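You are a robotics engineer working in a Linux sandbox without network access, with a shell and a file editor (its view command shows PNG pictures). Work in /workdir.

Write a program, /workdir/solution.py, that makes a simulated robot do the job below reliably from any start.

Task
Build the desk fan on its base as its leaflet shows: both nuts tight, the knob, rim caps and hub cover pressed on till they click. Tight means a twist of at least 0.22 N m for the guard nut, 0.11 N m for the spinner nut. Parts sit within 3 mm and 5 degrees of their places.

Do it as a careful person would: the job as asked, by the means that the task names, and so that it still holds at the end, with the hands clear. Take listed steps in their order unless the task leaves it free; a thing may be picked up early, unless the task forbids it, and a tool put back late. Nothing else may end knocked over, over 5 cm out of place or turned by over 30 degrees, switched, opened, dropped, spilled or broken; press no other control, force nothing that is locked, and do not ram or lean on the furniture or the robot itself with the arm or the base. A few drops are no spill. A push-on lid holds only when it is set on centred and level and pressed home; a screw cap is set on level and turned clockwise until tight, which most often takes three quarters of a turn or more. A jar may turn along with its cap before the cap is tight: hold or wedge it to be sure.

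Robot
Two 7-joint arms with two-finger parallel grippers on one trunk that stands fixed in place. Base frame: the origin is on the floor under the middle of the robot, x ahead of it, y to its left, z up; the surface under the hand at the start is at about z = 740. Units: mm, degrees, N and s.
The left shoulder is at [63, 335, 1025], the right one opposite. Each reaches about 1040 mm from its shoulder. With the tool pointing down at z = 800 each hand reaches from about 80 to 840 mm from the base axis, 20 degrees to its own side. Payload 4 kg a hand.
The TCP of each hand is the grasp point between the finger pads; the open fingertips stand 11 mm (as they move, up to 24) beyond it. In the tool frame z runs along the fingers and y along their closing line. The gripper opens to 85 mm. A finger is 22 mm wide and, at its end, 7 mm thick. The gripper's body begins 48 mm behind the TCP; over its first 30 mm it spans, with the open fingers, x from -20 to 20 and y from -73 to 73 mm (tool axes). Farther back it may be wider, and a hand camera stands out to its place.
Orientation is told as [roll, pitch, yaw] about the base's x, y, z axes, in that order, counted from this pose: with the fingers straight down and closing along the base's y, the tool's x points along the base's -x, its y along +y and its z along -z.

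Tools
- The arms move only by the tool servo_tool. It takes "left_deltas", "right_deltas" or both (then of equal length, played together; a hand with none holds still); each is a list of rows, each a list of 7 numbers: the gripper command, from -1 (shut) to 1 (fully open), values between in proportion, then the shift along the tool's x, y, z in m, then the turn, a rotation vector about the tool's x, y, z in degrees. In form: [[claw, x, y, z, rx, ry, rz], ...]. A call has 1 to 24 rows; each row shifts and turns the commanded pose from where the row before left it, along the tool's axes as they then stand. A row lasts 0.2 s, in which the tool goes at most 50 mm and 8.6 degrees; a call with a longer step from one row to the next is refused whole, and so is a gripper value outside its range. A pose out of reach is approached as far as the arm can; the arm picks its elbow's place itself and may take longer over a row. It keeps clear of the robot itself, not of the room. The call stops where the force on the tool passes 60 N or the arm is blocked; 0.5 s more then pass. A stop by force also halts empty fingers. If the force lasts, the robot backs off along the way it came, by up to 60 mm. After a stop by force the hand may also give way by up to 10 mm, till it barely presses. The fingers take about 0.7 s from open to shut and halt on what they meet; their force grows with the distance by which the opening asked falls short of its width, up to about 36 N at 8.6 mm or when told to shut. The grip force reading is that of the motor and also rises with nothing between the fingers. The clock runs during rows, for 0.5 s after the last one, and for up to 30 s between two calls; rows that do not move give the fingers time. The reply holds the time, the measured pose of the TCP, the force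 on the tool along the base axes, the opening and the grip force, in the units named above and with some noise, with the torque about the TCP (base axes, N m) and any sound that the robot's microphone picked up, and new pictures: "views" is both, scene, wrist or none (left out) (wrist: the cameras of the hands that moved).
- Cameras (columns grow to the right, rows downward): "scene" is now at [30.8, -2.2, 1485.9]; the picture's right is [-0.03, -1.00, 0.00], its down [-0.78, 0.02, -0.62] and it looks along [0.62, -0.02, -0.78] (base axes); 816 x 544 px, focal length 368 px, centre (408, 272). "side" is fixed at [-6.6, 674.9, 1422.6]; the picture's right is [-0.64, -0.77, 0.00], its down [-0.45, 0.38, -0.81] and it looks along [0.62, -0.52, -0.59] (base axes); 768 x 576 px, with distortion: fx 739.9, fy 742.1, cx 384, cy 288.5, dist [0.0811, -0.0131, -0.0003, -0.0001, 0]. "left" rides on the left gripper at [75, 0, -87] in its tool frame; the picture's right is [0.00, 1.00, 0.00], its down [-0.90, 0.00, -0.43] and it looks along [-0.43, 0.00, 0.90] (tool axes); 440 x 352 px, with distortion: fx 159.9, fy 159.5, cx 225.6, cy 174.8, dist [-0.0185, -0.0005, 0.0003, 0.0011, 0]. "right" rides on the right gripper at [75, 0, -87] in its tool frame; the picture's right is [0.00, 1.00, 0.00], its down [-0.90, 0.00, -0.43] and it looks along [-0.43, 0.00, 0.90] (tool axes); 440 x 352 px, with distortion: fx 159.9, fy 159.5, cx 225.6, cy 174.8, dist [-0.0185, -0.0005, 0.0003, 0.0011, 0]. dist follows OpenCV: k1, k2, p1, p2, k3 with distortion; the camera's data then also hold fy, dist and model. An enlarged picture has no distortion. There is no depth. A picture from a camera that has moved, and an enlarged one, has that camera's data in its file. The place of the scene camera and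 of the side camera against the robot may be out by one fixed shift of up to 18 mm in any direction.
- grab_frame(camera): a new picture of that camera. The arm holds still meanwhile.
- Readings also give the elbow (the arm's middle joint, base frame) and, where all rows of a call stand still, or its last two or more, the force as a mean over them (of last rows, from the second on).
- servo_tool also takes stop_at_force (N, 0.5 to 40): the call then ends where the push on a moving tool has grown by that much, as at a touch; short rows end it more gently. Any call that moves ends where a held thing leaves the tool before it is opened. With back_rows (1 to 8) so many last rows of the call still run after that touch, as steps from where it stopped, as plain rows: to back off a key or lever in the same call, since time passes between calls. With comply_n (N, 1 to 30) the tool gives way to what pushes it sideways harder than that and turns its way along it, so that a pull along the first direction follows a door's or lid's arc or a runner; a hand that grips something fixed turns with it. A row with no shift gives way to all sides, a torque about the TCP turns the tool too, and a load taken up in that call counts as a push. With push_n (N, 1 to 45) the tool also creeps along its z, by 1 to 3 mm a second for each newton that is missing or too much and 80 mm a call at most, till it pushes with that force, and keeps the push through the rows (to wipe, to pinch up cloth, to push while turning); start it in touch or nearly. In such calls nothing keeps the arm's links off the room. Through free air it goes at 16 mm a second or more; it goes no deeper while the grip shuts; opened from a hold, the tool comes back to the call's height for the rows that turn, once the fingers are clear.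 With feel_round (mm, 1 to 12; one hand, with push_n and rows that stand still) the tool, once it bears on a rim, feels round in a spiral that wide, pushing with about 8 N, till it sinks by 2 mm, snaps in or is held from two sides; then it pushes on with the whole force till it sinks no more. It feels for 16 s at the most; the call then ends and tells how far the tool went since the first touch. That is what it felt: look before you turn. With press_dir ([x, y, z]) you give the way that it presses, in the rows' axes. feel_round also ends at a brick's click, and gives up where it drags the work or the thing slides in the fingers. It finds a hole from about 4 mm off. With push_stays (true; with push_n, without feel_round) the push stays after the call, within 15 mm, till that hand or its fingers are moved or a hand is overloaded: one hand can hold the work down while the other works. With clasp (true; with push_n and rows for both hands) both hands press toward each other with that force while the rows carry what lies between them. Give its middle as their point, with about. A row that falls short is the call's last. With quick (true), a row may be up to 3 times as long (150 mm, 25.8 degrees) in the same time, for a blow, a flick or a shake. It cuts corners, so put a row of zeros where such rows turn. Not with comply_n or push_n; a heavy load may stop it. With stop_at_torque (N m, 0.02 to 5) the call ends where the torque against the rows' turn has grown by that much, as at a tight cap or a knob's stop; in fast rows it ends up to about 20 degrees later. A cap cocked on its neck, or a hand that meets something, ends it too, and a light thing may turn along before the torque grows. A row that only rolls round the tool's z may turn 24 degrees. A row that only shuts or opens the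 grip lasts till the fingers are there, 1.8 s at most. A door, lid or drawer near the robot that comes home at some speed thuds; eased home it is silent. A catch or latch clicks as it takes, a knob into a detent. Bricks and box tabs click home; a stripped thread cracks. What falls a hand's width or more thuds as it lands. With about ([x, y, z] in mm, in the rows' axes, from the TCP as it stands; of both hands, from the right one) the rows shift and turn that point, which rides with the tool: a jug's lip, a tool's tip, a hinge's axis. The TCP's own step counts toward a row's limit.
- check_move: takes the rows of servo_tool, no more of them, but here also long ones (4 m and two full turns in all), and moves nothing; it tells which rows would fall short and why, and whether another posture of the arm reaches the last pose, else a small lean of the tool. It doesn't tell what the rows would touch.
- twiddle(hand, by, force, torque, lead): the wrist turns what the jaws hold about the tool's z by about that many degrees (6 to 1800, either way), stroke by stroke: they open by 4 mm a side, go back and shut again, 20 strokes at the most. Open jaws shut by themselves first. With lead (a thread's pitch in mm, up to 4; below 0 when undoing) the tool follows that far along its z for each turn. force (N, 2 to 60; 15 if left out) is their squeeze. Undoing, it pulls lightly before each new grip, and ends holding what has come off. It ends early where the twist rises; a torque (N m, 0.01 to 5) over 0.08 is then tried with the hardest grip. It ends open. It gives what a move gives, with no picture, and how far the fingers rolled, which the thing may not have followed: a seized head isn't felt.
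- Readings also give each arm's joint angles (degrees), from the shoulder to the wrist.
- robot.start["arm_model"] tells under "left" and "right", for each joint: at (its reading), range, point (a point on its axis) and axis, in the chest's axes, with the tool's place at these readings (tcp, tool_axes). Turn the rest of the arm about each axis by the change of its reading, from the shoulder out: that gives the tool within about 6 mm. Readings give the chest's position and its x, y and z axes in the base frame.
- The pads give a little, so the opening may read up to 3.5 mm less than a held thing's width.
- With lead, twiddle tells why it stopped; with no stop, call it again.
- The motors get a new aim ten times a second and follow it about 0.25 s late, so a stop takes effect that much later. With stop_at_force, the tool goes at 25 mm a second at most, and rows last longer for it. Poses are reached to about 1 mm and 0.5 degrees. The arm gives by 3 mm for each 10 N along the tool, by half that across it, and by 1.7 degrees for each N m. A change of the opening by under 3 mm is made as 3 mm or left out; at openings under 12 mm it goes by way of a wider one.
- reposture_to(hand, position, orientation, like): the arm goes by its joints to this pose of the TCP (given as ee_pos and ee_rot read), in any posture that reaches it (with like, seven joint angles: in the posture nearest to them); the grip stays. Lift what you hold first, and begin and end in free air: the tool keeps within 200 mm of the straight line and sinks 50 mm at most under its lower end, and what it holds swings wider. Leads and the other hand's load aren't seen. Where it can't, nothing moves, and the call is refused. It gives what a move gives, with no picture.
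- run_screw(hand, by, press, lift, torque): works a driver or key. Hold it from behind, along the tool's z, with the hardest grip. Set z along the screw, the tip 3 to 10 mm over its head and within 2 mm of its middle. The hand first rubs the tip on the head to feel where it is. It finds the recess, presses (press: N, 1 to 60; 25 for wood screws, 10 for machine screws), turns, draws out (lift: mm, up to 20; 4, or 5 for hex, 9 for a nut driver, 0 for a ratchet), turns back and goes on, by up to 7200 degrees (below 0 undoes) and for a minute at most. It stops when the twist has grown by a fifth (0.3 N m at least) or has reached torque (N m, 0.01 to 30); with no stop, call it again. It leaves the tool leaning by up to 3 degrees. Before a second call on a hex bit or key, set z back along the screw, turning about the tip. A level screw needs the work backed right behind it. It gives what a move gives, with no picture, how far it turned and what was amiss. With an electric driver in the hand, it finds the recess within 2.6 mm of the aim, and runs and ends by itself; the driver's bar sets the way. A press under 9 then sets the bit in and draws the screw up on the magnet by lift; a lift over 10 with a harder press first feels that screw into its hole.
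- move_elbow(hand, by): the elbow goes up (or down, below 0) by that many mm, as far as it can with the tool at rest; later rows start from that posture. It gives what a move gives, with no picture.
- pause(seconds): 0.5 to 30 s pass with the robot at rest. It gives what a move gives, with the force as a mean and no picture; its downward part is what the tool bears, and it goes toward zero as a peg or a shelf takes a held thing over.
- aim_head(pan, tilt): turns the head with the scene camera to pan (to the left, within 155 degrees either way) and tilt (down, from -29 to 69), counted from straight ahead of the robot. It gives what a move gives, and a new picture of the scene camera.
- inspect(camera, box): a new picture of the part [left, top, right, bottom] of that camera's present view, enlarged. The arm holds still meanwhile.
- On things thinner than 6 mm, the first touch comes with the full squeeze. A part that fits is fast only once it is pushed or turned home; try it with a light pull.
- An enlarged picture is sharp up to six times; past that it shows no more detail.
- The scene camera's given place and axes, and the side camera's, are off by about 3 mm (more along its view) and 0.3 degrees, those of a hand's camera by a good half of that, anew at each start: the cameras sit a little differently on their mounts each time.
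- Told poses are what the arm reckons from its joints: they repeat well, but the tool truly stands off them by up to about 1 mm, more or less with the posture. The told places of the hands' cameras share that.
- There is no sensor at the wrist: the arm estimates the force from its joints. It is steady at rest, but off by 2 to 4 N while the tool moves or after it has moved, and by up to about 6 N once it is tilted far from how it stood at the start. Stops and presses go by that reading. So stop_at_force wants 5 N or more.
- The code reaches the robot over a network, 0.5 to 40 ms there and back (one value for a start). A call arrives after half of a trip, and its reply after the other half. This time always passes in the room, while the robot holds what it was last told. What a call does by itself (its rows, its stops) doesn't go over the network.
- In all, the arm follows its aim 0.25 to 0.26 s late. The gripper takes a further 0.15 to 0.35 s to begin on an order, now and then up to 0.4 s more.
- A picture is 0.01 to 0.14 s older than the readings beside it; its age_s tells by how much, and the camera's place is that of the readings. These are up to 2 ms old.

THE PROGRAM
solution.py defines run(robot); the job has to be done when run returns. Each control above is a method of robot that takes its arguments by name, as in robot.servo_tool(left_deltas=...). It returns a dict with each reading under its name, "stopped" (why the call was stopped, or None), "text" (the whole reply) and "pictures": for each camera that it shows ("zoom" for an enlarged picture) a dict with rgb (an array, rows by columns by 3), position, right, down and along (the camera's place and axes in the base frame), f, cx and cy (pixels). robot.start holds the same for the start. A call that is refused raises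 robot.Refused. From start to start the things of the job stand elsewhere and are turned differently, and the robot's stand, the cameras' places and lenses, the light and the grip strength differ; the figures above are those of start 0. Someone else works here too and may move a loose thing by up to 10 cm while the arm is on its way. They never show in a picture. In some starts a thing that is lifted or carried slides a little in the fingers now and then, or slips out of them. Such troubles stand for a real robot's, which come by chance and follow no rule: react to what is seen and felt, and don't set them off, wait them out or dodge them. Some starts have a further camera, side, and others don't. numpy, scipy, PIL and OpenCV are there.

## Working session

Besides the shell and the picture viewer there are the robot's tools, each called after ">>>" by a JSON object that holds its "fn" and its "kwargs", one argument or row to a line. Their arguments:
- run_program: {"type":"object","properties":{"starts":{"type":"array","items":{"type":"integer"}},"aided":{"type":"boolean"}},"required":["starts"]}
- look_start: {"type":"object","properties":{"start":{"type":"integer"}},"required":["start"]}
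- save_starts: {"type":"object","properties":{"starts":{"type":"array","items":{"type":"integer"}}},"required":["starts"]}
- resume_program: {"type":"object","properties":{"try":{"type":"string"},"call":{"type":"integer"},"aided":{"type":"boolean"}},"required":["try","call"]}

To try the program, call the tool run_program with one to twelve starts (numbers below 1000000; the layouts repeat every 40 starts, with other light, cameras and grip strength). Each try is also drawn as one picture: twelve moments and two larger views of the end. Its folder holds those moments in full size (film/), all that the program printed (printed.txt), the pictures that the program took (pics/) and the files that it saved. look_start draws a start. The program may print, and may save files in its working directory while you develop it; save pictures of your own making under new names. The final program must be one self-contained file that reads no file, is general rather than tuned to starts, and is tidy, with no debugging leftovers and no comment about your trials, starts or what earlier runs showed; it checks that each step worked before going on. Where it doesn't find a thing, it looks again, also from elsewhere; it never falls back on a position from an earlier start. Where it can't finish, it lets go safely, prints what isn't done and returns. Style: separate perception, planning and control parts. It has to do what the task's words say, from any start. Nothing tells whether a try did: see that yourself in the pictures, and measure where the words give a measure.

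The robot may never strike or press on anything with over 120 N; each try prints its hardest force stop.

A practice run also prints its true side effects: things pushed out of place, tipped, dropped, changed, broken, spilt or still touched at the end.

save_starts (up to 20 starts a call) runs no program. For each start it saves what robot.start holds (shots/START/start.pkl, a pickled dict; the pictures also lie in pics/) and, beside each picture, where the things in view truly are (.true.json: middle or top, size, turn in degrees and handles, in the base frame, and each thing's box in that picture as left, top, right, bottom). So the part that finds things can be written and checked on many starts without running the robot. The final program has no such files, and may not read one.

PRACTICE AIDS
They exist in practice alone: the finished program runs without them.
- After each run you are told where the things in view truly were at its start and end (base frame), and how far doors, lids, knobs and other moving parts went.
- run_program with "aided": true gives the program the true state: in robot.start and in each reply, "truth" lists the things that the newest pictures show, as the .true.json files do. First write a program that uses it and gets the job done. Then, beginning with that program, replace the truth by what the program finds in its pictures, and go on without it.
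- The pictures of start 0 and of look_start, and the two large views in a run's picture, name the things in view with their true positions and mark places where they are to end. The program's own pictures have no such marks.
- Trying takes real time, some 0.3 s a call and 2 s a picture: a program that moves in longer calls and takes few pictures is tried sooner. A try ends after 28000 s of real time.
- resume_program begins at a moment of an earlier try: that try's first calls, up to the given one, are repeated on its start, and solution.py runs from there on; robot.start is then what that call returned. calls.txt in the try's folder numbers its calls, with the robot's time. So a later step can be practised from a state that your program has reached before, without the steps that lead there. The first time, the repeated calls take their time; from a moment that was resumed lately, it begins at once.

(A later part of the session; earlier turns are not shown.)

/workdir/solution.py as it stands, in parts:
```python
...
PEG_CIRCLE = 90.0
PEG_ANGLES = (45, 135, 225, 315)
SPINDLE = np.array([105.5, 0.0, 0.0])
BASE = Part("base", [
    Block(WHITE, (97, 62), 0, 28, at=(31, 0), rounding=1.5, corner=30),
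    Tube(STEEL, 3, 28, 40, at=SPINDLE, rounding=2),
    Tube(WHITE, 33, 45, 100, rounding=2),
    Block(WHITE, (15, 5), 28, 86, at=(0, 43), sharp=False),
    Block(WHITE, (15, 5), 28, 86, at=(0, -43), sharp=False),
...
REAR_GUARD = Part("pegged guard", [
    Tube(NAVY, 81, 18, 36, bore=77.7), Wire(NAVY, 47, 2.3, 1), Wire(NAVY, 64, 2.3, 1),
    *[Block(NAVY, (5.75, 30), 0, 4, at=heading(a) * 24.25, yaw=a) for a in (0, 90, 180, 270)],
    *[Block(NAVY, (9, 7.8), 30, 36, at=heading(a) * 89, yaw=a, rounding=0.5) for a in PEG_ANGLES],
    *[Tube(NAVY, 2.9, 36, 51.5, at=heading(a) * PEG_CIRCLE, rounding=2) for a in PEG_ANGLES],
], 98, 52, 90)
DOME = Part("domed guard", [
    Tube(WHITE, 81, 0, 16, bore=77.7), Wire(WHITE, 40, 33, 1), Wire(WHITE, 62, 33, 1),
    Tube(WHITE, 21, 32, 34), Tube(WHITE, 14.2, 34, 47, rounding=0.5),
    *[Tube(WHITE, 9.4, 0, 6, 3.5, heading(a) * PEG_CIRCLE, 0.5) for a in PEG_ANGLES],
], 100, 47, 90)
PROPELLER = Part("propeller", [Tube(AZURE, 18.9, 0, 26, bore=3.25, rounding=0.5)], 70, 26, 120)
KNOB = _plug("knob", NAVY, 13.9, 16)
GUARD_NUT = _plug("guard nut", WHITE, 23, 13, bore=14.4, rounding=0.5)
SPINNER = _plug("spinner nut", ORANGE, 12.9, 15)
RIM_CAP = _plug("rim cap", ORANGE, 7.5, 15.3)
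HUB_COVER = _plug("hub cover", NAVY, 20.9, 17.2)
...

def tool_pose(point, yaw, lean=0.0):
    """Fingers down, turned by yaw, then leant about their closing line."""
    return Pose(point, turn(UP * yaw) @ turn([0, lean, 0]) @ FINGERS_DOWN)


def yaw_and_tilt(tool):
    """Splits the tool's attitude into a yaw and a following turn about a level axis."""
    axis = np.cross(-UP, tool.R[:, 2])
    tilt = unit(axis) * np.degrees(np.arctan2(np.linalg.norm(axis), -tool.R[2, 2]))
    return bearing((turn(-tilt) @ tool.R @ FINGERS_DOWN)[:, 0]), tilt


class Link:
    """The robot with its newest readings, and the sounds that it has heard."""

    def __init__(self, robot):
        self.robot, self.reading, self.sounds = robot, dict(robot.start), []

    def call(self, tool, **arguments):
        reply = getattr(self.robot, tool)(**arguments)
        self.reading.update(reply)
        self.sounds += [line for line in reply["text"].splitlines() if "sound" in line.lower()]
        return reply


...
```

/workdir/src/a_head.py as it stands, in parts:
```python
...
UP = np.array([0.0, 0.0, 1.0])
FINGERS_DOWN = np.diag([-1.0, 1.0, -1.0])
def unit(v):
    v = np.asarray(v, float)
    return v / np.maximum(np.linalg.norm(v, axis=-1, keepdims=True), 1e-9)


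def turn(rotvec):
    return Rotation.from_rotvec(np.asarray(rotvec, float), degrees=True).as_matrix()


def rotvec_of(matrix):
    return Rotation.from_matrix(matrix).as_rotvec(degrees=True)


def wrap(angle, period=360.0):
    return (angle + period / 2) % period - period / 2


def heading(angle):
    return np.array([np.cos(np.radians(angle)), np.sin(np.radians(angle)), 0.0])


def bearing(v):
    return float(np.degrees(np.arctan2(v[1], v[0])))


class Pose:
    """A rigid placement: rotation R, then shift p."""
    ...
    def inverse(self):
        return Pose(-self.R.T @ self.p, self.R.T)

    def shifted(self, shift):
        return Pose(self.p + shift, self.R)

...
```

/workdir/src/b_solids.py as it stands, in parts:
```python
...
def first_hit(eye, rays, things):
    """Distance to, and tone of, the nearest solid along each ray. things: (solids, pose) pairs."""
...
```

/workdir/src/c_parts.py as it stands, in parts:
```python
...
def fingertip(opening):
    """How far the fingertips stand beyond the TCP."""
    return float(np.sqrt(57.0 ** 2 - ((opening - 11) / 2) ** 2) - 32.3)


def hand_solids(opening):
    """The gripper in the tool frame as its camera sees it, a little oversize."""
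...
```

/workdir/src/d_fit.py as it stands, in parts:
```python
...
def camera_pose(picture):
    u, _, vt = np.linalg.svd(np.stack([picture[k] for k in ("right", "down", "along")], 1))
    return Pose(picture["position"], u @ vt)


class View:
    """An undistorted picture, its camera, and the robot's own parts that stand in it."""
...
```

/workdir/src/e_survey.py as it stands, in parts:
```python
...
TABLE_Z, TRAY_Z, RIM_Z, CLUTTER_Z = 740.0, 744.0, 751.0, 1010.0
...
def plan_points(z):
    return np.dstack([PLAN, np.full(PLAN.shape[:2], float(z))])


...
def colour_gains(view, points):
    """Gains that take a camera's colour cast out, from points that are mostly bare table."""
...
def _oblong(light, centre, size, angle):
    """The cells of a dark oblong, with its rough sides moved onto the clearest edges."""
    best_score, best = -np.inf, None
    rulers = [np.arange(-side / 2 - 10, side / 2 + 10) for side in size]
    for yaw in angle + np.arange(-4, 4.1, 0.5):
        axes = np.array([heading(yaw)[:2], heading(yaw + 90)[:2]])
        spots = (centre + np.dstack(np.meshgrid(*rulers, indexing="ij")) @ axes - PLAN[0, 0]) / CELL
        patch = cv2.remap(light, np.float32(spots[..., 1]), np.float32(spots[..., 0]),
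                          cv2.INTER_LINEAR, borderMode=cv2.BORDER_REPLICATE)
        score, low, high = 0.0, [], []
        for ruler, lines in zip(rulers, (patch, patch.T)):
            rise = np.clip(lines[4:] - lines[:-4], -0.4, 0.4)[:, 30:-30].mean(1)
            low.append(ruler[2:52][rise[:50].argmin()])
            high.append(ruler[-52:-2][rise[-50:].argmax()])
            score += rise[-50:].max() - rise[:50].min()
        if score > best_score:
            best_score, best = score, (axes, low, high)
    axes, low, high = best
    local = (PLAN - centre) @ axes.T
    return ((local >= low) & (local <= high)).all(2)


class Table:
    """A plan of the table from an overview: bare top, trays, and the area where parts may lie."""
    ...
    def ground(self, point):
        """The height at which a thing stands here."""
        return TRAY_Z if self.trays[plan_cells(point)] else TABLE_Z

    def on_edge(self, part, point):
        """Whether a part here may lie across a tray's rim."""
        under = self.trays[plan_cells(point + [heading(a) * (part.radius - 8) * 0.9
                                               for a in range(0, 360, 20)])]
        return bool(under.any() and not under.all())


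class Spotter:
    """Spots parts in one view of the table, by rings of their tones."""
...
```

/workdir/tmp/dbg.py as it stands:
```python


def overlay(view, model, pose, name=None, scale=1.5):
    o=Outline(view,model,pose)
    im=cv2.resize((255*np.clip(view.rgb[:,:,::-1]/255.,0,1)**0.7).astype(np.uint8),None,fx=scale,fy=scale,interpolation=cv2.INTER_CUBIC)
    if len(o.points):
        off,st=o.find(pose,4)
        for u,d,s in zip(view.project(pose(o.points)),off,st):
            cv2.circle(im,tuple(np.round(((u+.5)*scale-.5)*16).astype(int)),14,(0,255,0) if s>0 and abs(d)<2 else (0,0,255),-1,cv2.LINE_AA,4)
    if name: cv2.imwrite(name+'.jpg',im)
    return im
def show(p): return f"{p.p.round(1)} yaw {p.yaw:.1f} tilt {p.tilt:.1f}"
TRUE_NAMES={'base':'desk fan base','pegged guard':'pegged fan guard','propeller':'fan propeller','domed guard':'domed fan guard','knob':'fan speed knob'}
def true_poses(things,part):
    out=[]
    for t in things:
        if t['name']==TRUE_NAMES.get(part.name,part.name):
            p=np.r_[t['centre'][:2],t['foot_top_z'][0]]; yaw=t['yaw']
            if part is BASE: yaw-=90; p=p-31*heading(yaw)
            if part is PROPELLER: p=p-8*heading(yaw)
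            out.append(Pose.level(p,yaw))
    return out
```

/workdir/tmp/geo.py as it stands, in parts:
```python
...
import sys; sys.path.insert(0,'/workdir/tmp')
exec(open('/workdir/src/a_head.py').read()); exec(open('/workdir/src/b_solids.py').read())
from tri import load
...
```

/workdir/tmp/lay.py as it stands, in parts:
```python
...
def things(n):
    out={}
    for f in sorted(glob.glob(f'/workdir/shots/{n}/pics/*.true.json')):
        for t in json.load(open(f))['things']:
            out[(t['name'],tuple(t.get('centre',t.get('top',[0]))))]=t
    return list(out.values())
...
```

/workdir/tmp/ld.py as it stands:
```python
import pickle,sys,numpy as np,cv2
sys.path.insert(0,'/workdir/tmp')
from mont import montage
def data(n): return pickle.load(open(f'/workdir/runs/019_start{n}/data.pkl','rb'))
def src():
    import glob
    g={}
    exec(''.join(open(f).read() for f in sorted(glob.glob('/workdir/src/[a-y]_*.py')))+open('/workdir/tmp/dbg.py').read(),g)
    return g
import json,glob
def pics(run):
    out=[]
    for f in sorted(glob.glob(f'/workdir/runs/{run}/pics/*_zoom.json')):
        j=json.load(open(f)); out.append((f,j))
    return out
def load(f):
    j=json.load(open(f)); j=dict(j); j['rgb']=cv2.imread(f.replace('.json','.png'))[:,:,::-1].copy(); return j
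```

```bash
cd /workdir && python3 - <<'EOF'
s=open('/workdir/src/e_survey.py').read()
s=s.replace('''            rise = np.clip(lines[4:] - lines[:-4], -0.4, 0.4)[:, 30:-30].mean(1)
''','''            rise = np.clip(lines[4:] - lines[:-4], -0.3, 0.3)[:, 30:-30].mean(1)
            rise *= 1 - 0.02 * np.clip(np.abs(ruler[2:-2]) - ruler[-40], 0, None)
''').replace("with its rough sides moved onto the clearest edges","with its rough sides drawn in onto clear edges")
open('/workdir/src/e_survey.py','w').write(s)
EOF
OMP_NUM_THREADS=1 python3 tmp/r3.py | cut -c1-80
cat > src/f_plan.py <<'EOF'


# ============================================================================
# Planning: the leaflet's steps, what stands where, and how the hands take things
# ============================================================================

TRAVEL_Z, HOVER_Z = 985.0, 840.0
FINGER_ROOM = 11.0


class Step:
    """One part onto its host. Heights are those of the part's foot over the table: where it
    meets the fan, where it comes to rest, and where it is once pressed or screwed home."""

    def __init__(self, part, host, mouth, rest, home=None, at=(0, 0, 0), torque=None):
        self.part, self.host, self.at, self.torque = part, host, np.array(at, float), torque
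        self.mouth, self.rest, self.home = mouth, rest, home or rest
        self.clicks = home is not None and torque is None


LEAFLET = [
    Step(KNOB, BASE, 40, 29, home=28.3, at=SPINDLE),
    Step(REAR_GUARD, BASE, 157, 100.2),
    Step(GUARD_NUT, BASE, 157, 110, home=104.2, torque=0.45),
    Step(PROPELLER, BASE, 157, 121),
    Step(SPINNER, BASE, 157, 153, home=147, torque=0.22),
    Step(DOME, REAR_GUARD, 163, 136.2),
    *[Step(RIM_CAP, REAR_GUARD, 152, 143, home=142.2, at=heading(a) * PEG_CIRCLE)
      for a in PEG_ANGLES],
    Step(HUB_COVER, DOME, 183, 171.3, home=170.3),
]


class Thing:
    """A part and where it is."""

    def __init__(self, part, pose):
        self.part, self.pose = part, pose


class World:
    """The table, the loose things on it, and the fan with the parts that it has so far."""

    def __init__(self):
        self.table, self.fan = None, None
        self.built, self.loose = [(BASE, Pose())], []

    def fan_parts(self):
        return [(part, self.fan @ local) for part, local in self.built]

    def parts(self, but=None):
        return self.fan_parts() + [(t.part, t.pose) for t in self.loose if t is not but]

    def seat(self, step, height):
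        """The pose of a step's part, at this height over the table."""
        host = self.fan @ next(local for part, local in self.built if part is step.host)
        return Pose.level(np.r_[host(step.at)[:2], TABLE_Z + height], host.yaw + bearing(step.at))

    def heights(self, points, parts):
        """The top of whatever stands on the table at these points."""
        heights = self.table.height(points)
        for part, pose in parts:
            near = np.linalg.norm(points[:, :2] - pose.p[:2], axis=1) < part.radius + 5
            if near.any():
                eye = pose.p + 1e5 * UP
                rays = unit(points[near] - eye)
                tops = eye[2] + first_hit(eye, rays, [(part.cover, pose)])[0] * rays[:, 2]
                heights[near] = np.maximum(heights[near], tops)
        return heights


def hand_hull(width, margin):
    """Points under each piece of a hand that opens round something so wide, in the tool frame."""
    tip, half = fingertip(width), width / 2
    back = half + FINGER_ROOM / 2
    sheets = [(-38, 38, -38, 38, -75), (58, 102, -20, 20, -75), (30, 78, -47, 47, -138),
              (-46, 46, -46, 46, -170), (-20, 20, -back - 42, back + 42, tip - 52)]
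    for reach, thick, z in ((11, 7, tip), (14, 15, tip - 18), (15, 27, tip - 34)):
        sheets += [(-reach, reach, half + margin, back + thick, z),
                   (-reach, reach, -back - thick, -half - margin, z)]
    return np.array([[(x, y, z + (0.5 if z == tip else margin))
                      for x in np.linspace(x0 - margin, x1 + margin, 7)
                      for y in np.linspace(y0 - margin, y1 + margin, 7)]
                     for x0, x1, y0, y1, z in sheets])


def crowding(world, parts, tools, width):
    """For each tool pose, a cost that grows as the hand comes near other things."""
    costs = np.zeros(len(tools))
    for margin, weight in ((0, 20), (3, 4), (9, 1)):
        hull = hand_hull(width, margin)
        points = np.array([tool(hull) for tool in tools])
        hits = (world.heights(points.reshape(-1, 3), parts).reshape(points.shape[:3])
                > points[..., 2])
        costs += weight * (hits.any(2) + 2 * hits.mean(2)).sum(1)
    return costs


class Reach:
    """Where an arm can put its tool, from the robot's model of it."""

    def __init__(self, model, chest):
        joints = np.array(model["point"])
        self.shoulder = chest + joints[1]
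        self.length = np.linalg.norm(joints[[3, 5]] - joints[[1, 3]], axis=1).sum() - 14
        self.hand = np.linalg.norm(model["tcp"] - joints[5])

    def outward(self, point):
        return unit((point - self.shoulder) * [1, 1, 0])

    def distance(self, point):
        return float(np.linalg.norm((point - self.shoulder)[:2]))

    def shortfall(self, tool):
        """How much nearer to the shoulder the wrist would have to be."""
        wrist = tool([0, 0, -self.hand])
        level = np.sqrt(max(self.length ** 2 - (wrist - self.shoulder)[2] ** 2, 0))
        return max(self.distance(wrist) - level, 0.0)

    def drawn_in(self, tool):
        return tool.shifted(-self.outward(tool.p) * self.shortfall(tool))

    def leant(self, tool, pivot):
        """The pose, with the wrist leant toward the shoulder about a pivot till it is in reach."""
        axis = np.cross(self.outward(tool.p), UP)
        for angle in np.arange(0, 30.1, 1.0):
            swing = turn(axis * angle)
            leant = Pose(pivot + swing @ (tool.p - pivot) + UP * 0.2 * angle, swing @ tool.R)
            if not self.shortfall(leant):
                break
        return leant

    def strain(self, tool):
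        """A cost for a pose out of reach, or near the end of the last joint's range."""
        roll = abs(wrap(bearing(tool.R[:, 0]) - bearing(self.outward(tool.p))))
        return 5 * self.shortfall(tool) + roll / 120 + max(roll - 135, 0) ** 2 / 40


def plan_grip(world, reach, thing, offset=0.0):
    """The tool pose that takes a thing best; its middle lies offset from the pads' middle."""
    part, pose = thing.part, thing.pose
    holds = part.holds or [Pose.level((0, 0, 0), yaw) for yaw in range(0, 360, 10)]
    over_rim = RIM_Z + 1.5 - pose.p[2]
    tips = [part.tips] + ([over_rim] if part.tips < over_rim < part.height - 3 else [])
    tools, costs = [], []
    for height in tips:
        for hold in holds:
            between = pose(hold.p + UP * height)
            tool = tool_pose(between + UP * fingertip(part.width), pose.yaw + hold.yaw)
            tool = reach.leant(tool @ Pose((offset, 0, 0)), between)
            tools.append(tool)
            askew = abs(tool.R[2, 1]) * max(part.width, 30)
            sag = 3 * abs(tool.R[:, 0] @ pose.R[:, 0]) if part is BASE else 0
            costs.append(reach.strain(tool) + 3 * askew + 40 * (1 + tool.R[2, 2]) + sag
                         + 1.0 * (height - part.tips))
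    others = [(other, at) for other, at in world.parts(but=thing) if other is not BASE
              or part is not BASE]
    return tools[np.argmin(costs + crowding(world, others, tools, part.width))]


def expected_grasp(tool, thing):
    """A thing's pose in the tool's frame, once the pads have centred and squared it."""
    part, grasp = thing.part, tool.inverse() @ thing.pose
    axis = unit(grasp.R[:, 2] * [1, 0, 1])
    along = grasp.R[:, 0] if part.period else np.array([-1.0, 0.0, 0.0])
    across = unit(np.cross(axis, along))
    foot = grasp.p if part.holds else grasp.p * [1, 0, 1]
    return Pose(foot, np.stack([np.cross(across, axis), across, axis], 1))


def plan_placing(world, reach, part, grasp, seat, lift=25.0):
    """The turn of a seat at which a held part goes onto it best, and the cost of that."""
    seats = [seat @ Pose.level((0, 0, 0), yaw) for yaw in np.arange(0, 360, part.period or 15)]
    tools = [turned @ grasp.inverse() for turned in seats]
    costs = crowding(world, world.parts(), tools, part.width)
    costs += [reach.strain(tool.shifted(UP * lift)) + reach.distance(tool.p) / 200
              for tool in tools]
    return seat.inverse() @ seats[costs.argmin()], costs.min()


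def plan_offset(world, reach, step):
    """A rim cap is held at that edge of the pads which will face the fan."""
    if step.part is not RIM_CAP:
        return 0.0
    height = step.part.tips + fingertip(step.part.width)
    seat = world.seat(step, step.rest)
    return min((4.5, -4.5), key=lambda offset: plan_placing(
        world, reach, step.part, Pose((-offset, 0, height), FINGERS_DOWN), seat)[1])


def plan_lookout(reach, part, grasp, tool):
    """A pose high over the seat from which the held part leaves the fan in sight."""
    high = Pose([*tool.p[:2], TRAVEL_Z], tool.R)
    if part.radius < 30:
        return reach.drawn_in(high)
    sides = (np.sign(grasp.p[1]),) if part.holds else (1, -1)
    aside = [reach.drawn_in(high @ Pose((-30, side * (part.radius + 30), 0))) for side in sides]
    return min(aside, key=lambda pose: reach.distance(pose.p))


def plan_clear_spot(world, reach, part, near):
    """Flat room for a part and the hand that takes it, as near to a point as there is any."""
    ring = np.array([heading(a) * share for a in range(0, 360, 20) for share in (0.4, 0.7, 1)])
    spots = np.array([(x, y, TABLE_Z) for x in range(280, 760, 20) for y in range(-560, 561, 20)],
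                     float)
    around = (spots[:, None] + ring * (part.radius + 35)).reshape(-1, 3)
    heights = world.heights(around, world.parts()).reshape(len(spots), -1)
    distances = np.array([reach.distance(spot) for spot in spots])
    costs = (100 * np.ptp(heights, axis=1) + 100 * (heights.max(1) > TRAY_Z)
             + 10 * np.clip(np.abs(distances - 480) - 160, 0, None)
             + 10 * np.clip(210 - np.linalg.norm(spots - world.fan.p, axis=1), 0, None)
             + np.linalg.norm((spots - near)[:, :2], axis=1))
    spot = spots[costs.argmin()]
    return np.r_[spot[:2], world.table.ground(spot)]


def plan_base_shift(world, reaches):
    """A shift over free table that brings the base well within the reach of both hands."""
    def outline(margin):
        return world.fan([np.r_[corner, 0] + heading(a) * (30 + margin)
                          for corner in PLATE_CORNERS for a in range(0, 360, 30)]
                         + [(x, side * (61.5 + margin), 0) for x in (0, 31, 62) for side in (1, -1)])

    loose = [(thing.part, thing.pose) for thing in world.loose]
    shifts = [np.array([x, y, 0.0]) for x in range(0, -330, -10) for y in range(-100, 101, 10)]

    def cost(shift):
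        shaft = world.fan.p + shift
        way = np.concatenate([outline(3) + share * shift for share in np.linspace(0.1, 1, 10)])
        on_the_way = world.heights(way, loose)
        return (30 * ((on_the_way > TABLE_Z) & (on_the_way < CLUTTER_Z)).sum()
                + 200 * (world.heights(outline(8) + shift, loose) > TABLE_Z).sum()
                + 20 * (world.table.height(outline(25) + shift) == CLUTTER_Z).sum()
                + sum(2 * max(reach.distance(shaft) - 580, 0) for reach in reaches)
                + sum(2 * max(190 - np.linalg.norm((pose.p - shaft)[:2]), 0) for _, pose in loose)
                + 0.1 * np.linalg.norm(shift) + 10 * shift.any())

    return min(shifts, key=cost)


def plan_steadying(world, reach):
    """A leant pose whose shut fingertips rest on the base's plate, clear of the other hand."""
    side = np.sign(world.fan.inverse()(reach.shoulder)[1])
    spot = world.fan([100, side * 41, 28.2])
    tools, costs = [], []
    for swing in (-15, 0, 15, 30, 45):
        outward = world.fan.yaw + side * (90 - swing)
        for lean in (40, 50):
            for roll in (0, 60, -60, 90, -90):
                tool = tool_pose(spot, outward, lean) @ Pose((0, 0, -fingertip(0)), turn(UP * roll))
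                tools.append(tool)
                hull = tool(hand_hull(0, 0).reshape(-1, 3)) - world.fan.p
                swept = (np.linalg.norm(hull[:, :2], axis=1) < 125) & (hull[:, 2] > 160)
                cramped = max(330 - np.linalg.norm(tool([0, 0, -reach.hand]) - reach.shoulder), 0)
                costs.append(5 * reach.shortfall(tool) + swept.sum() + cramped / 3
                             + abs(roll) / 60 + abs(swing - 15) / 30)
    raised = [tool.shifted(UP * 14) for tool in tools]
    return tools[np.argmin(costs + crowding(world, world.parts(), raised, 0))]
EOF
python3 - <<'EOF'
s=open('/workdir/src/g_control.py').read()
a=s.index("def tool_pose"); b=s.index("class Link")
open('/workdir/src/a_head.py','a').write("\n\n"+s[a:b].rstrip('\n')+"\n")
EOF
cat > src/g_control.py <<'EOF'


# ============================================================================
# Control: the robot's tools behind a small interface
# ============================================================================

ROW_SHIFT, ROW_TURN, ROW_ROLL, MAX_ROWS = 45.0, 8.0, 22.0, 24
STROKE_ROWS = 11
TOUCH = 7.0


class Trouble(Exception):
    """A step did not go as it should."""


class Link:
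    """The robot with its newest readings, and the count of the clicks that it has heard."""

    def __init__(self, robot):
        self.robot, self.reading, self.clicks = robot, dict(robot.start), 0

    def call(self, tool, **arguments):
        try:
            reply = getattr(self.robot, tool)(**arguments)
        except self.robot.Refused as refusal:
            raise Trouble(f"{tool} was refused: {refusal}") from None
        self.reading.update(reply)
        self.clicks += any(word in str(reply.get("heard")) for word in ("snap", "click"))
        return reply


class Camera:
    """One camera: takes enlarged pictures of places in the room."""

    def __init__(self, link, name):
        self.link, self.name = link, name
        self.whole = link.robot.start["pictures"][name]
        self.mount, self.gains = Pose(), np.ones(3)

    def pose(self):
        return camera_pose(self.whole)

    def screens(self):
        return []

    def view(self, picture):
        return View(picture, self.mount, self.gains, self.screens())

    def look(self, points=None):
        """A view that just holds these points, or all that the camera sees."""
        size = np.array(self.whole["rgb"].shape[1::-1])
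        low, high = np.zeros(2), size.astype(float)
        if points is not None:
            local = (self.pose() @ self.mount).inverse()(points)
            pixels = (local[:, :2] / np.maximum(local[:, 2:], 10) * self.whole["f"]
                      + [self.whole["cx"], self.whole["cy"]])
            pixels = np.clip(pixels, 0, size)
            span = size * np.clip((np.ptp(pixels, axis=0) / size).max(), 1 / 6, 1)
            low = np.clip((pixels.min(0) + pixels.max(0) - span) / 2, 0, size - span)
            high = low + span
        box = [int(round(v)) for v in (*low, *high)]
        return self.view(self.link.call("inspect", camera=self.name, box=box)["pictures"]["zoom"])


class HeadCamera(Camera):

    def aim(self, pan, tilt):
        self.whole = self.link.call("aim_head", pan=pan, tilt=tilt)["pictures"]["scene"]


class HandCamera(Camera):

    def __init__(self, link, arm):
        super().__init__(link, arm.side)
        self.arm = arm
        self.in_tool = arm.pose.inverse() @ camera_pose(self.whole)

    def pose(self):
        return self.arm.pose @ self.in_tool

    def screens(self):
        return [(hand_solids(self.arm.opening), self.arm.pose)]


class Arm:
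    """One arm: straight moves of its tool, its gripper, and its camera."""

    def __init__(self, link, side):
        self.link, self.side = link, side
        model = link.robot.start["arm_model"][side]
        self.reach = Reach(model, np.array(link.reading["chest position"]))
        self.wrist_sense = -np.sign(np.dot(model["axis"][6], model["tool_axes"][2]))
        self.claw, self.aim = 1.0, self.pose
        self.held, self.grasp = None, None
        self.camera = HandCamera(link, self)

    def read(self, name):
        return np.array(self.link.reading[f"{self.side}_{name}"], float)

    @property
    def pose(self):
        attitude = Rotation.from_euler("xyz", self.read("ee_rot"), degrees=True).as_matrix()
        return Pose(self.read("ee_pos"), attitude @ FINGERS_DOWN)

    @property
    def opening(self):
        return float(self.read("gripper_width"))

    @property
    def push(self):
        return float(self.read("wrist_force")[2])

    @property
    def wrist(self):
        """The last joint's angle, counted the way the tool's yaw is."""
        return float(self.wrist_sense * self.read("joint angles")[6])

    def holds(self, part):
        return abs(self.opening - part.width) < 2.0

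    def _yaw_change(self, target):
        """The way round to the target's yaw that keeps the last joint within its range."""
        change = wrap(yaw_and_tilt(target)[0] - yaw_and_tilt(self.aim)[0])
        swing = wrap(bearing(self.reach.outward(target.p)) - bearing(self.reach.outward(self.aim.p)))
        if abs(change) < 10 and abs(swing) < 10:
            return change
        return min((change - 360, change, change + 360), key=lambda c: abs(self.wrist + c - swing))

    def rows_to(self, target, step=ROW_SHIFT):
        start = self.aim
        (yaw, tilt), (_, end_tilt) = yaw_and_tilt(start), yaw_and_tilt(target)
        change = self._yaw_change(target)
        count = int(np.ceil(max(np.linalg.norm(target.p - start.p) / step, 1e-3,
                                (abs(change) + np.linalg.norm(end_tilt - tilt)) / ROW_TURN)))
        rows, before = [], start
        for share in np.arange(1, count + 1) / count:
            pose = Pose(start.p + share * (target.p - start.p),
                        turn(tilt + share * (end_tilt - tilt)) @ turn(UP * (yaw + share * change))
                        @ FINGERS_DOWN)
            change_in_tool = before.inverse() @ pose
            rows.append([self.claw, *(change_in_tool.p / 1000), *rotvec_of(change_in_tool.R)])
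            before = pose
        return rows

    def play(self, rows, **options):
        """Runs rows; gives the reason for a stop, or None."""
        for first in range(0, len(rows), MAX_ROWS):
            batch = [[float(v) for v in row] for row in rows[first:first + MAX_ROWS]]
            reply = self.link.call("servo_tool", **{f"{self.side}_deltas": batch}, **options)
            if reply["stopped"]:
                self.aim = self.pose
                return reply["stopped"]
            for row in batch:
                self.aim = self.aim @ Pose(1000 * np.array(row[1:4]), turn(row[4:]))
        return None

    def still(self, count=1):
        return [[self.claw, 0, 0, 0, 0, 0, 0]] * count

    def move(self, target, step=ROW_SHIFT):
        """A move through free air that has to arrive, with whatever the hand holds."""
        for _ in range(3):
            stopped = self.play(self.rows_to(target, step) + self.still())
            if stopped:
                raise Trouble(f"the {self.side} arm was stopped: {stopped}")
            if self.held and not self.holds(self.held):
                raise Trouble(f"the {self.held.name} is no longer held as it was")
            miss = self.pose.inverse() @ target
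            if np.linalg.norm(miss.p) < 2.0 and np.linalg.norm(rotvec_of(miss.R)) < 1.2:
                return
            self.aim = self.pose
        raise Trouble(f"the {self.side} arm does not reach {target.p.round()}")

    def rise(self, z=TRAVEL_Z, step=ROW_SHIFT):
        if self.aim.p[2] < z - 1:
            self.move(self.reach.drawn_in(Pose([*self.aim.p[:2], z], self.aim.R)), step)

    def travel(self, target):
        """Up, across over everything on the table, and down to the target."""
        if np.linalg.norm((target.p - self.aim.p)[:2]) > 15 or abs(self._yaw_change(target)) > 15:
            self.rise()
            if target.p[2] < TRAVEL_Z - 1:
                self.move(self.reach.drawn_in(Pose([*target.p[:2], TRAVEL_Z], target.R)))
        self.move(target)

    def park(self):
        side = np.sign(self.reach.shoulder[1])
        rest = tool_pose([330, side * 480, 1050], side * 60)
        if np.linalg.norm(self.aim.p - rest.p) > 5:
            self.travel(rest)

    def feel(self, target, force=TOUCH):
        """Moves toward the target till something is touched; tells whether it was."""
        return self.play(self.rows_to(target, 4.0), stop_at_force=force) is not None

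    def set_opening(self, opening):
        """The opening that the fingers take with the next rows."""
        self.claw = float(np.clip(opening / 42.5 - 1, -1, 1))

    def grip(self, opening):
        self.set_opening(opening)
        self.play(self.still())

    def let_go(self, part):
        self.held = None
        self.grip(part.width + FINGER_ROOM)

    def stroke(self, width, feed):
        """One light grip that turns a nut clockwise and follows it down, then back with open jaws."""
        rows = []
        for opening, way in ((width - 3, 1), (width + FINGER_ROOM, -1)):
            self.set_opening(opening)
            sink = feed / STROKE_ROWS / 1000 if way > 0 else 0
            rows += self.still() + [[self.claw, 0, 0, sink, 0, 0, way * ROW_ROLL]] * STROKE_ROWS
        stopped = self.play(rows)
        if stopped:
            raise Trouble(f"the {self.side} arm was stopped: {stopped}")

    def twiddle(self, by, torque):
        """Turns a nut on with the wrist's own strokes; tells whether it came to a stop."""
        reply = self.link.call("twiddle", hand=self.side, by=by, torque=torque, lead=1.0)
        self.aim = self.pose
        self.set_opening(self.opening)
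        return bool(reply["stopped"])
EOF
cat > tmp/r4.py <<'EOF'
import sys,time; sys.path.insert(0,'/workdir/tmp')
from ld import *
from lay import things
globals().update(src())
np.set_printoptions(precision=0,suppress=True,linewidth=200)
for n in range(12):
    t0=time.time()
    d=data(n); pic=d['over']['pic']; v=View(pic,Pose(),np.ones(3))
    g=colour_gains(v,plan_points(TABLE_Z)[70:290:4,70:-70:4].reshape(-1,3)); v=View(pic,Pose(),g)
    w=World(); w.table=Table(v); sp=Spotter(v,w.table)
    b=sp.spot(BASE,[])[0][1]; w.fan=Pose.level(b.p,true_poses(things(n),BASE)[0].yaw)
    for part,c in ((REAR_GUARD,1),(DOME,1),(PROPELLER,1),(HUB_COVER,1),(GUARD_NUT,1),(KNOB,1),(SPINNER,1),(RIM_CAP,4)):
        w.loose+=[Thing(part,Pose.level(p.p,true_poses(things(n),part)[0].yaw)) for s,p in sp.spot(part,w.parts(),c)]
    RS=[Reach(d['start']['arm_model'][s],np.array(d['start']['chest position'])) for s in('left','right')]
    near=lambda p:min(RS,key=lambda r:r.distance(p))
    roll=lambda r,t:wrap(bearing(t.R[:,0])-bearing(r.outward(t.p)))
    lean=lambda t:180-t.tilt
    r=near(w.fan.p); t=plan_grip(w,r,Thing(BASE,w.fan)); sh=plan_base_shift(w,RS); out=[f'base {w.fan.p[:2]} {w.fan.yaw:.0f} r{roll(r,t):.0f} l{lean(t):.0f} sh{sh[:2]}']; w.fan=w.fan.shifted(sh); out.append(f'd{np.array([r.distance(w.fan.p) for r in RS])}')
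    for st in LEAFLET:
        th=[t for t in w.loose if t.part is st.part][0]; r=near(th.pose.p); off=plan_offset(w,r,st)
        t=plan_grip(w,r,th,off); c=crowding(w,w.parts(but=th),[t],st.part.width)[0]; w.loose.remove(th); gr=expected_grasp(t,th)
        tu,pc=plan_placing(w,r,st.part,gr,w.seat(st,st.rest)); t2=w.seat(st,st.rest)@tu@gr.inverse()
        out.append(f"{st.part.name[:3]}{'E' if w.table.on_edge(th.part,th.pose.p) else ''} r{roll(r,t):.0f}"+(f" l{lean(t):.0f}" if lean(t)>.5 else '')+(f" HI" if t.p[2]-th.pose.p[2]-fingertip(st.part.width)>st.part.tips+3 else '')+(f" c{c:.0f}" if c>3 else '')+f">r{roll(r,t2):.0f}"+(f" c{pc:.0f}" if pc>8 else ''))
        w.built.append((st.part,w.fan.inverse()@w.seat(st,st.home)))
        if st.part is GUARD_NUT:
            t=plan_steadying(w,RS[1]); out.append(f'[hold z{t.R[:,2]*10} x{t.R[:,0]*10} c{crowding(w,w.parts(),[t.shifted(UP*14)],0)[0]:.0f}]')
    print(n,' | '.join(out),round(time.time()-t0,1))
EOF
OMP_NUM_THREADS=1 python3 tmp/r4.py
```

```text
0 [1. 6.] [291. 304.] 0.4 | [-4. -3.] [291. 344.] -0.7 1.5
1 [-4.  1.] [285. 300.] 0.7 | [ 7. -3.] [301. 344.] -0.0 1.4
2 [-2. -4.] [288. 346.] -0.6 | [-5.  3.] [285. 303.] 0.0 1.4
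3 [ 692. -328.] [293. 347.] 0.0 | [709. 230.] [291. 304.] -0.5 1.5
4 [-2. -3.] [289. 343.] 0.1 | [-4.  2.] [288. 302.] 0.5 1.5
5 [1. 4.] [287. 301.] -0.5 | [  19. -605.] [288. 342.] -10.3 1.5
6 [-2.  3.] [286. 302.] -0.5 | [ 4. -1.] [301. 342.] -0.5 1.5
7 [-2. -3.] [290. 344.] 0.3 | [-2.  5.] [288. 304.] -0.5 1.5
8 [-1.  3.] [286. 301.] 0.4 | [-1.  1.] [289. 339.] 0.0 1.5
9 [-3. -1.] [289. 345.] 0.2 | [-2.  3.] [288. 302.] 0.2 1.5
10 [-2. -1.] [287. 341.] -0.4 | [-3.  2.] [286. 302.] 0.1 1.5
11 [-2.  1.] [288. 301.] 0.0 | [ 0. -3.] [288. 344.] -0.1 1.5
0 base [636.  72.] -172 r-57 l0 sh[-130.  -40.] | d[537. 576.] | kno r-2>r6 | peg r1>r35 | gua r-5>r-3 | [hold z[ 1.  8. -6.] x[10. -1.  0.] c2] | pro r-1>r-2 | spi r5>r-3 | dom r-3>r-32 | rim r5>r-83 c14 | rim r1>r-2 c14 | rim r1>r77 c14 | rim r-2>r-3 c13 | hub r137>r-2 7.5
1 base [640.  64.] -173 r-58 l0 sh[-220.  -50.] | d[480. 501.] | kno r5>r15 | peg r2>r42 | gua r-4>r4 | [hold z[-1.  8. -6.] x[10.  1.  0.] c3] | pro r-0>r-7 | spi r-5>r4 | dom r-3>r-37 | rim r1>r-75 c14 | rim r-5>r3 c14 | rim r2>r83 c14 | rim r-1>r5 c13 | hub r-2>r-7 7.5
2 base [718.  16.] 173 r-11 l5 sh[-260.  -10.] | d[518. 524.] | kno r5>r-5 | peg r2>r24 | gua r-3>r2 | [hold z[-1.  6. -8.] x[-10.  -1.   0.] c20] | proE r-3>r-3 | spi r-4>r2 | dom r2>r42 | rim r-2>r88 c14 | rim r-2>r-11 c14 | rim r2>r68 c14 | rim r3>r-15 c13 | hub r-1>r-3 7.8
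3 base [704. -42.] 11 r77 l1 sh[-210.    0.] | d[576. 525.] | kno r2>r-0 | peg r6>r46 | gua r1 l7>r7 | [hold z[-4.  5. -8.] x[-9. -3.  3.] c1] | pro r3>r7 | spi r1>r7 | dom r-2>r-33 | rim r2>r87 c14 | rim r-3>r8 c13 | rim r-3>r-74 c14 | rim r2>r6 c14 | hub r6>r7 7.5
4 base [668.  84.] -168 r-136 l0 sh[-240.  -50.] | d[477. 522.] | kno r-3>r17 | peg r-3>r44 | gua r-9>r6 | [hold z[-2.  7. -6.] x[10.  2.  0.] c3] | pro r-2>r-3 | spi r0>r6 | dom r-2>r-33 | rim r4>r-73 c14 | rim r-5>r5 c14 | rim r2>r85 c14 | rim r-2>r8 c13 | hub r-1>r-3 7.3
5 base [660.   8.] 13 r-48 l0 sh[-130.  -10.] | d[579. 577.] | kno r82 c4>r-3 | peg r2>r43 | gua r-3 l1>r4 | [hold z[-4.  7. -6.] x[9. 5. 0.] c2] | pro r1>r-7 | spi r-3>r4 | dom r-3>r-22 | rim r-2>r84 c15 | rim r3>r4 c13 | rim r-3>r-77 c15 | rim r2>r3 c14 | hub r-4>r-7 7.6
6 base [652.  32.] -8 r-71 l0 sh[-190.  -30.] | d[523. 526.] | kno r-5>r-4 | peg r2>r24 | gua r-3>r2 | [hold z[-2.  6. -8.] x[-9.  0.  3.] c1] | pro r4>r-3 | spi r-4>r2 | dom r0>r42 | rim r-2>r67 c14 | rim r3>r-16 c13 | rim r2>r87 c14 | rim r-3>r-11 c14 | hub r-4>r-3 7.7
7 base [630.  68.] -179 r-64 l0 sh[-170.  -30.] | d[498. 547.] | kno r-12>r2 | peg r-4>r30 | gua r-9>r-7 | [hold z[-0.  6. -8.] x[-10.  -0.   0.] c3] | pro r2>r3 | spi r0>r-7 | dom r-1>r-42 | rim r3>r-86 c14 | rim r-3>r-6 c14 | rim r1>r72 c14 | rim r5>r-9 c13 | hub r-2>r3 7.5
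8 base [552.  68.] 172 r-70 l0 sh[-190.    0.] | d[395. 503.] | kno r-4 HI>r-1 | peg r-2>r22 | gua r-7>r3 | [hold z[ 5.  4. -8.] x[ 8. -5.  3.] c1] | pro r4>r-1 | spi r2>r3 | dom r-4>r39 | rim r-3>r-88 c14 | rim r4>r-10 c13 | rim r-3>r66 c14 | rim r1>r-16 c13 | hub r-4 HI>r-1 7.5
9 base [778. -46.] 178 r-4 l13 sh[-280.    0.] | d[580. 526.] | kno r-2>r2 | peg r5>r32 | gua r0 l3>r-6 | [hold z[ 0.  8. -6.] x[10. -0.  0.] c3] | pro r-5>r-5 | spi r0>r-6 | dom r0>r-35 | rim r1>r-87 c15 | rim r-4>r-5 c14 | rim r1>r75 c15 | rim r-4>r-7 c13 | hub r2>r-5 7.6
10 base [626.  42.] -180 r-63 l0 sh[-240.  -40.] | d[468. 469.] | kno r-3>r11 | peg r1>r37 | gua r-5>r0 | [hold z[-2.  6. -8.] x[-10.  -3.   0.] c14] | pro r-5>r-1 | spi r-5>r0 | dom r4>r-36 | rim r0>r-78 c14 | rim r4>r0 c14 | rim r1>r79 c14 | rim r-2>r0 c13 | hub r-3>r-1 7.2
11 base [522.  86.] -6 r-68 l0 sh[-40. -60.] | d[515. 555.] | kno r74>r-5 | peg r-3>r21 | gua r-8>r-0 | [hold z[-3.  6. -8.] x[-9. -0.  3.] c1] | pro r1>r-2 | spi r1>r-0 | dom r38>r-7 | rim r2>r65 c14 | rim r-1>r-19 c13 | rim r-5>r85 c14 | rim r-4>r-13 c14 | hub r-1>r-2 6.7
```

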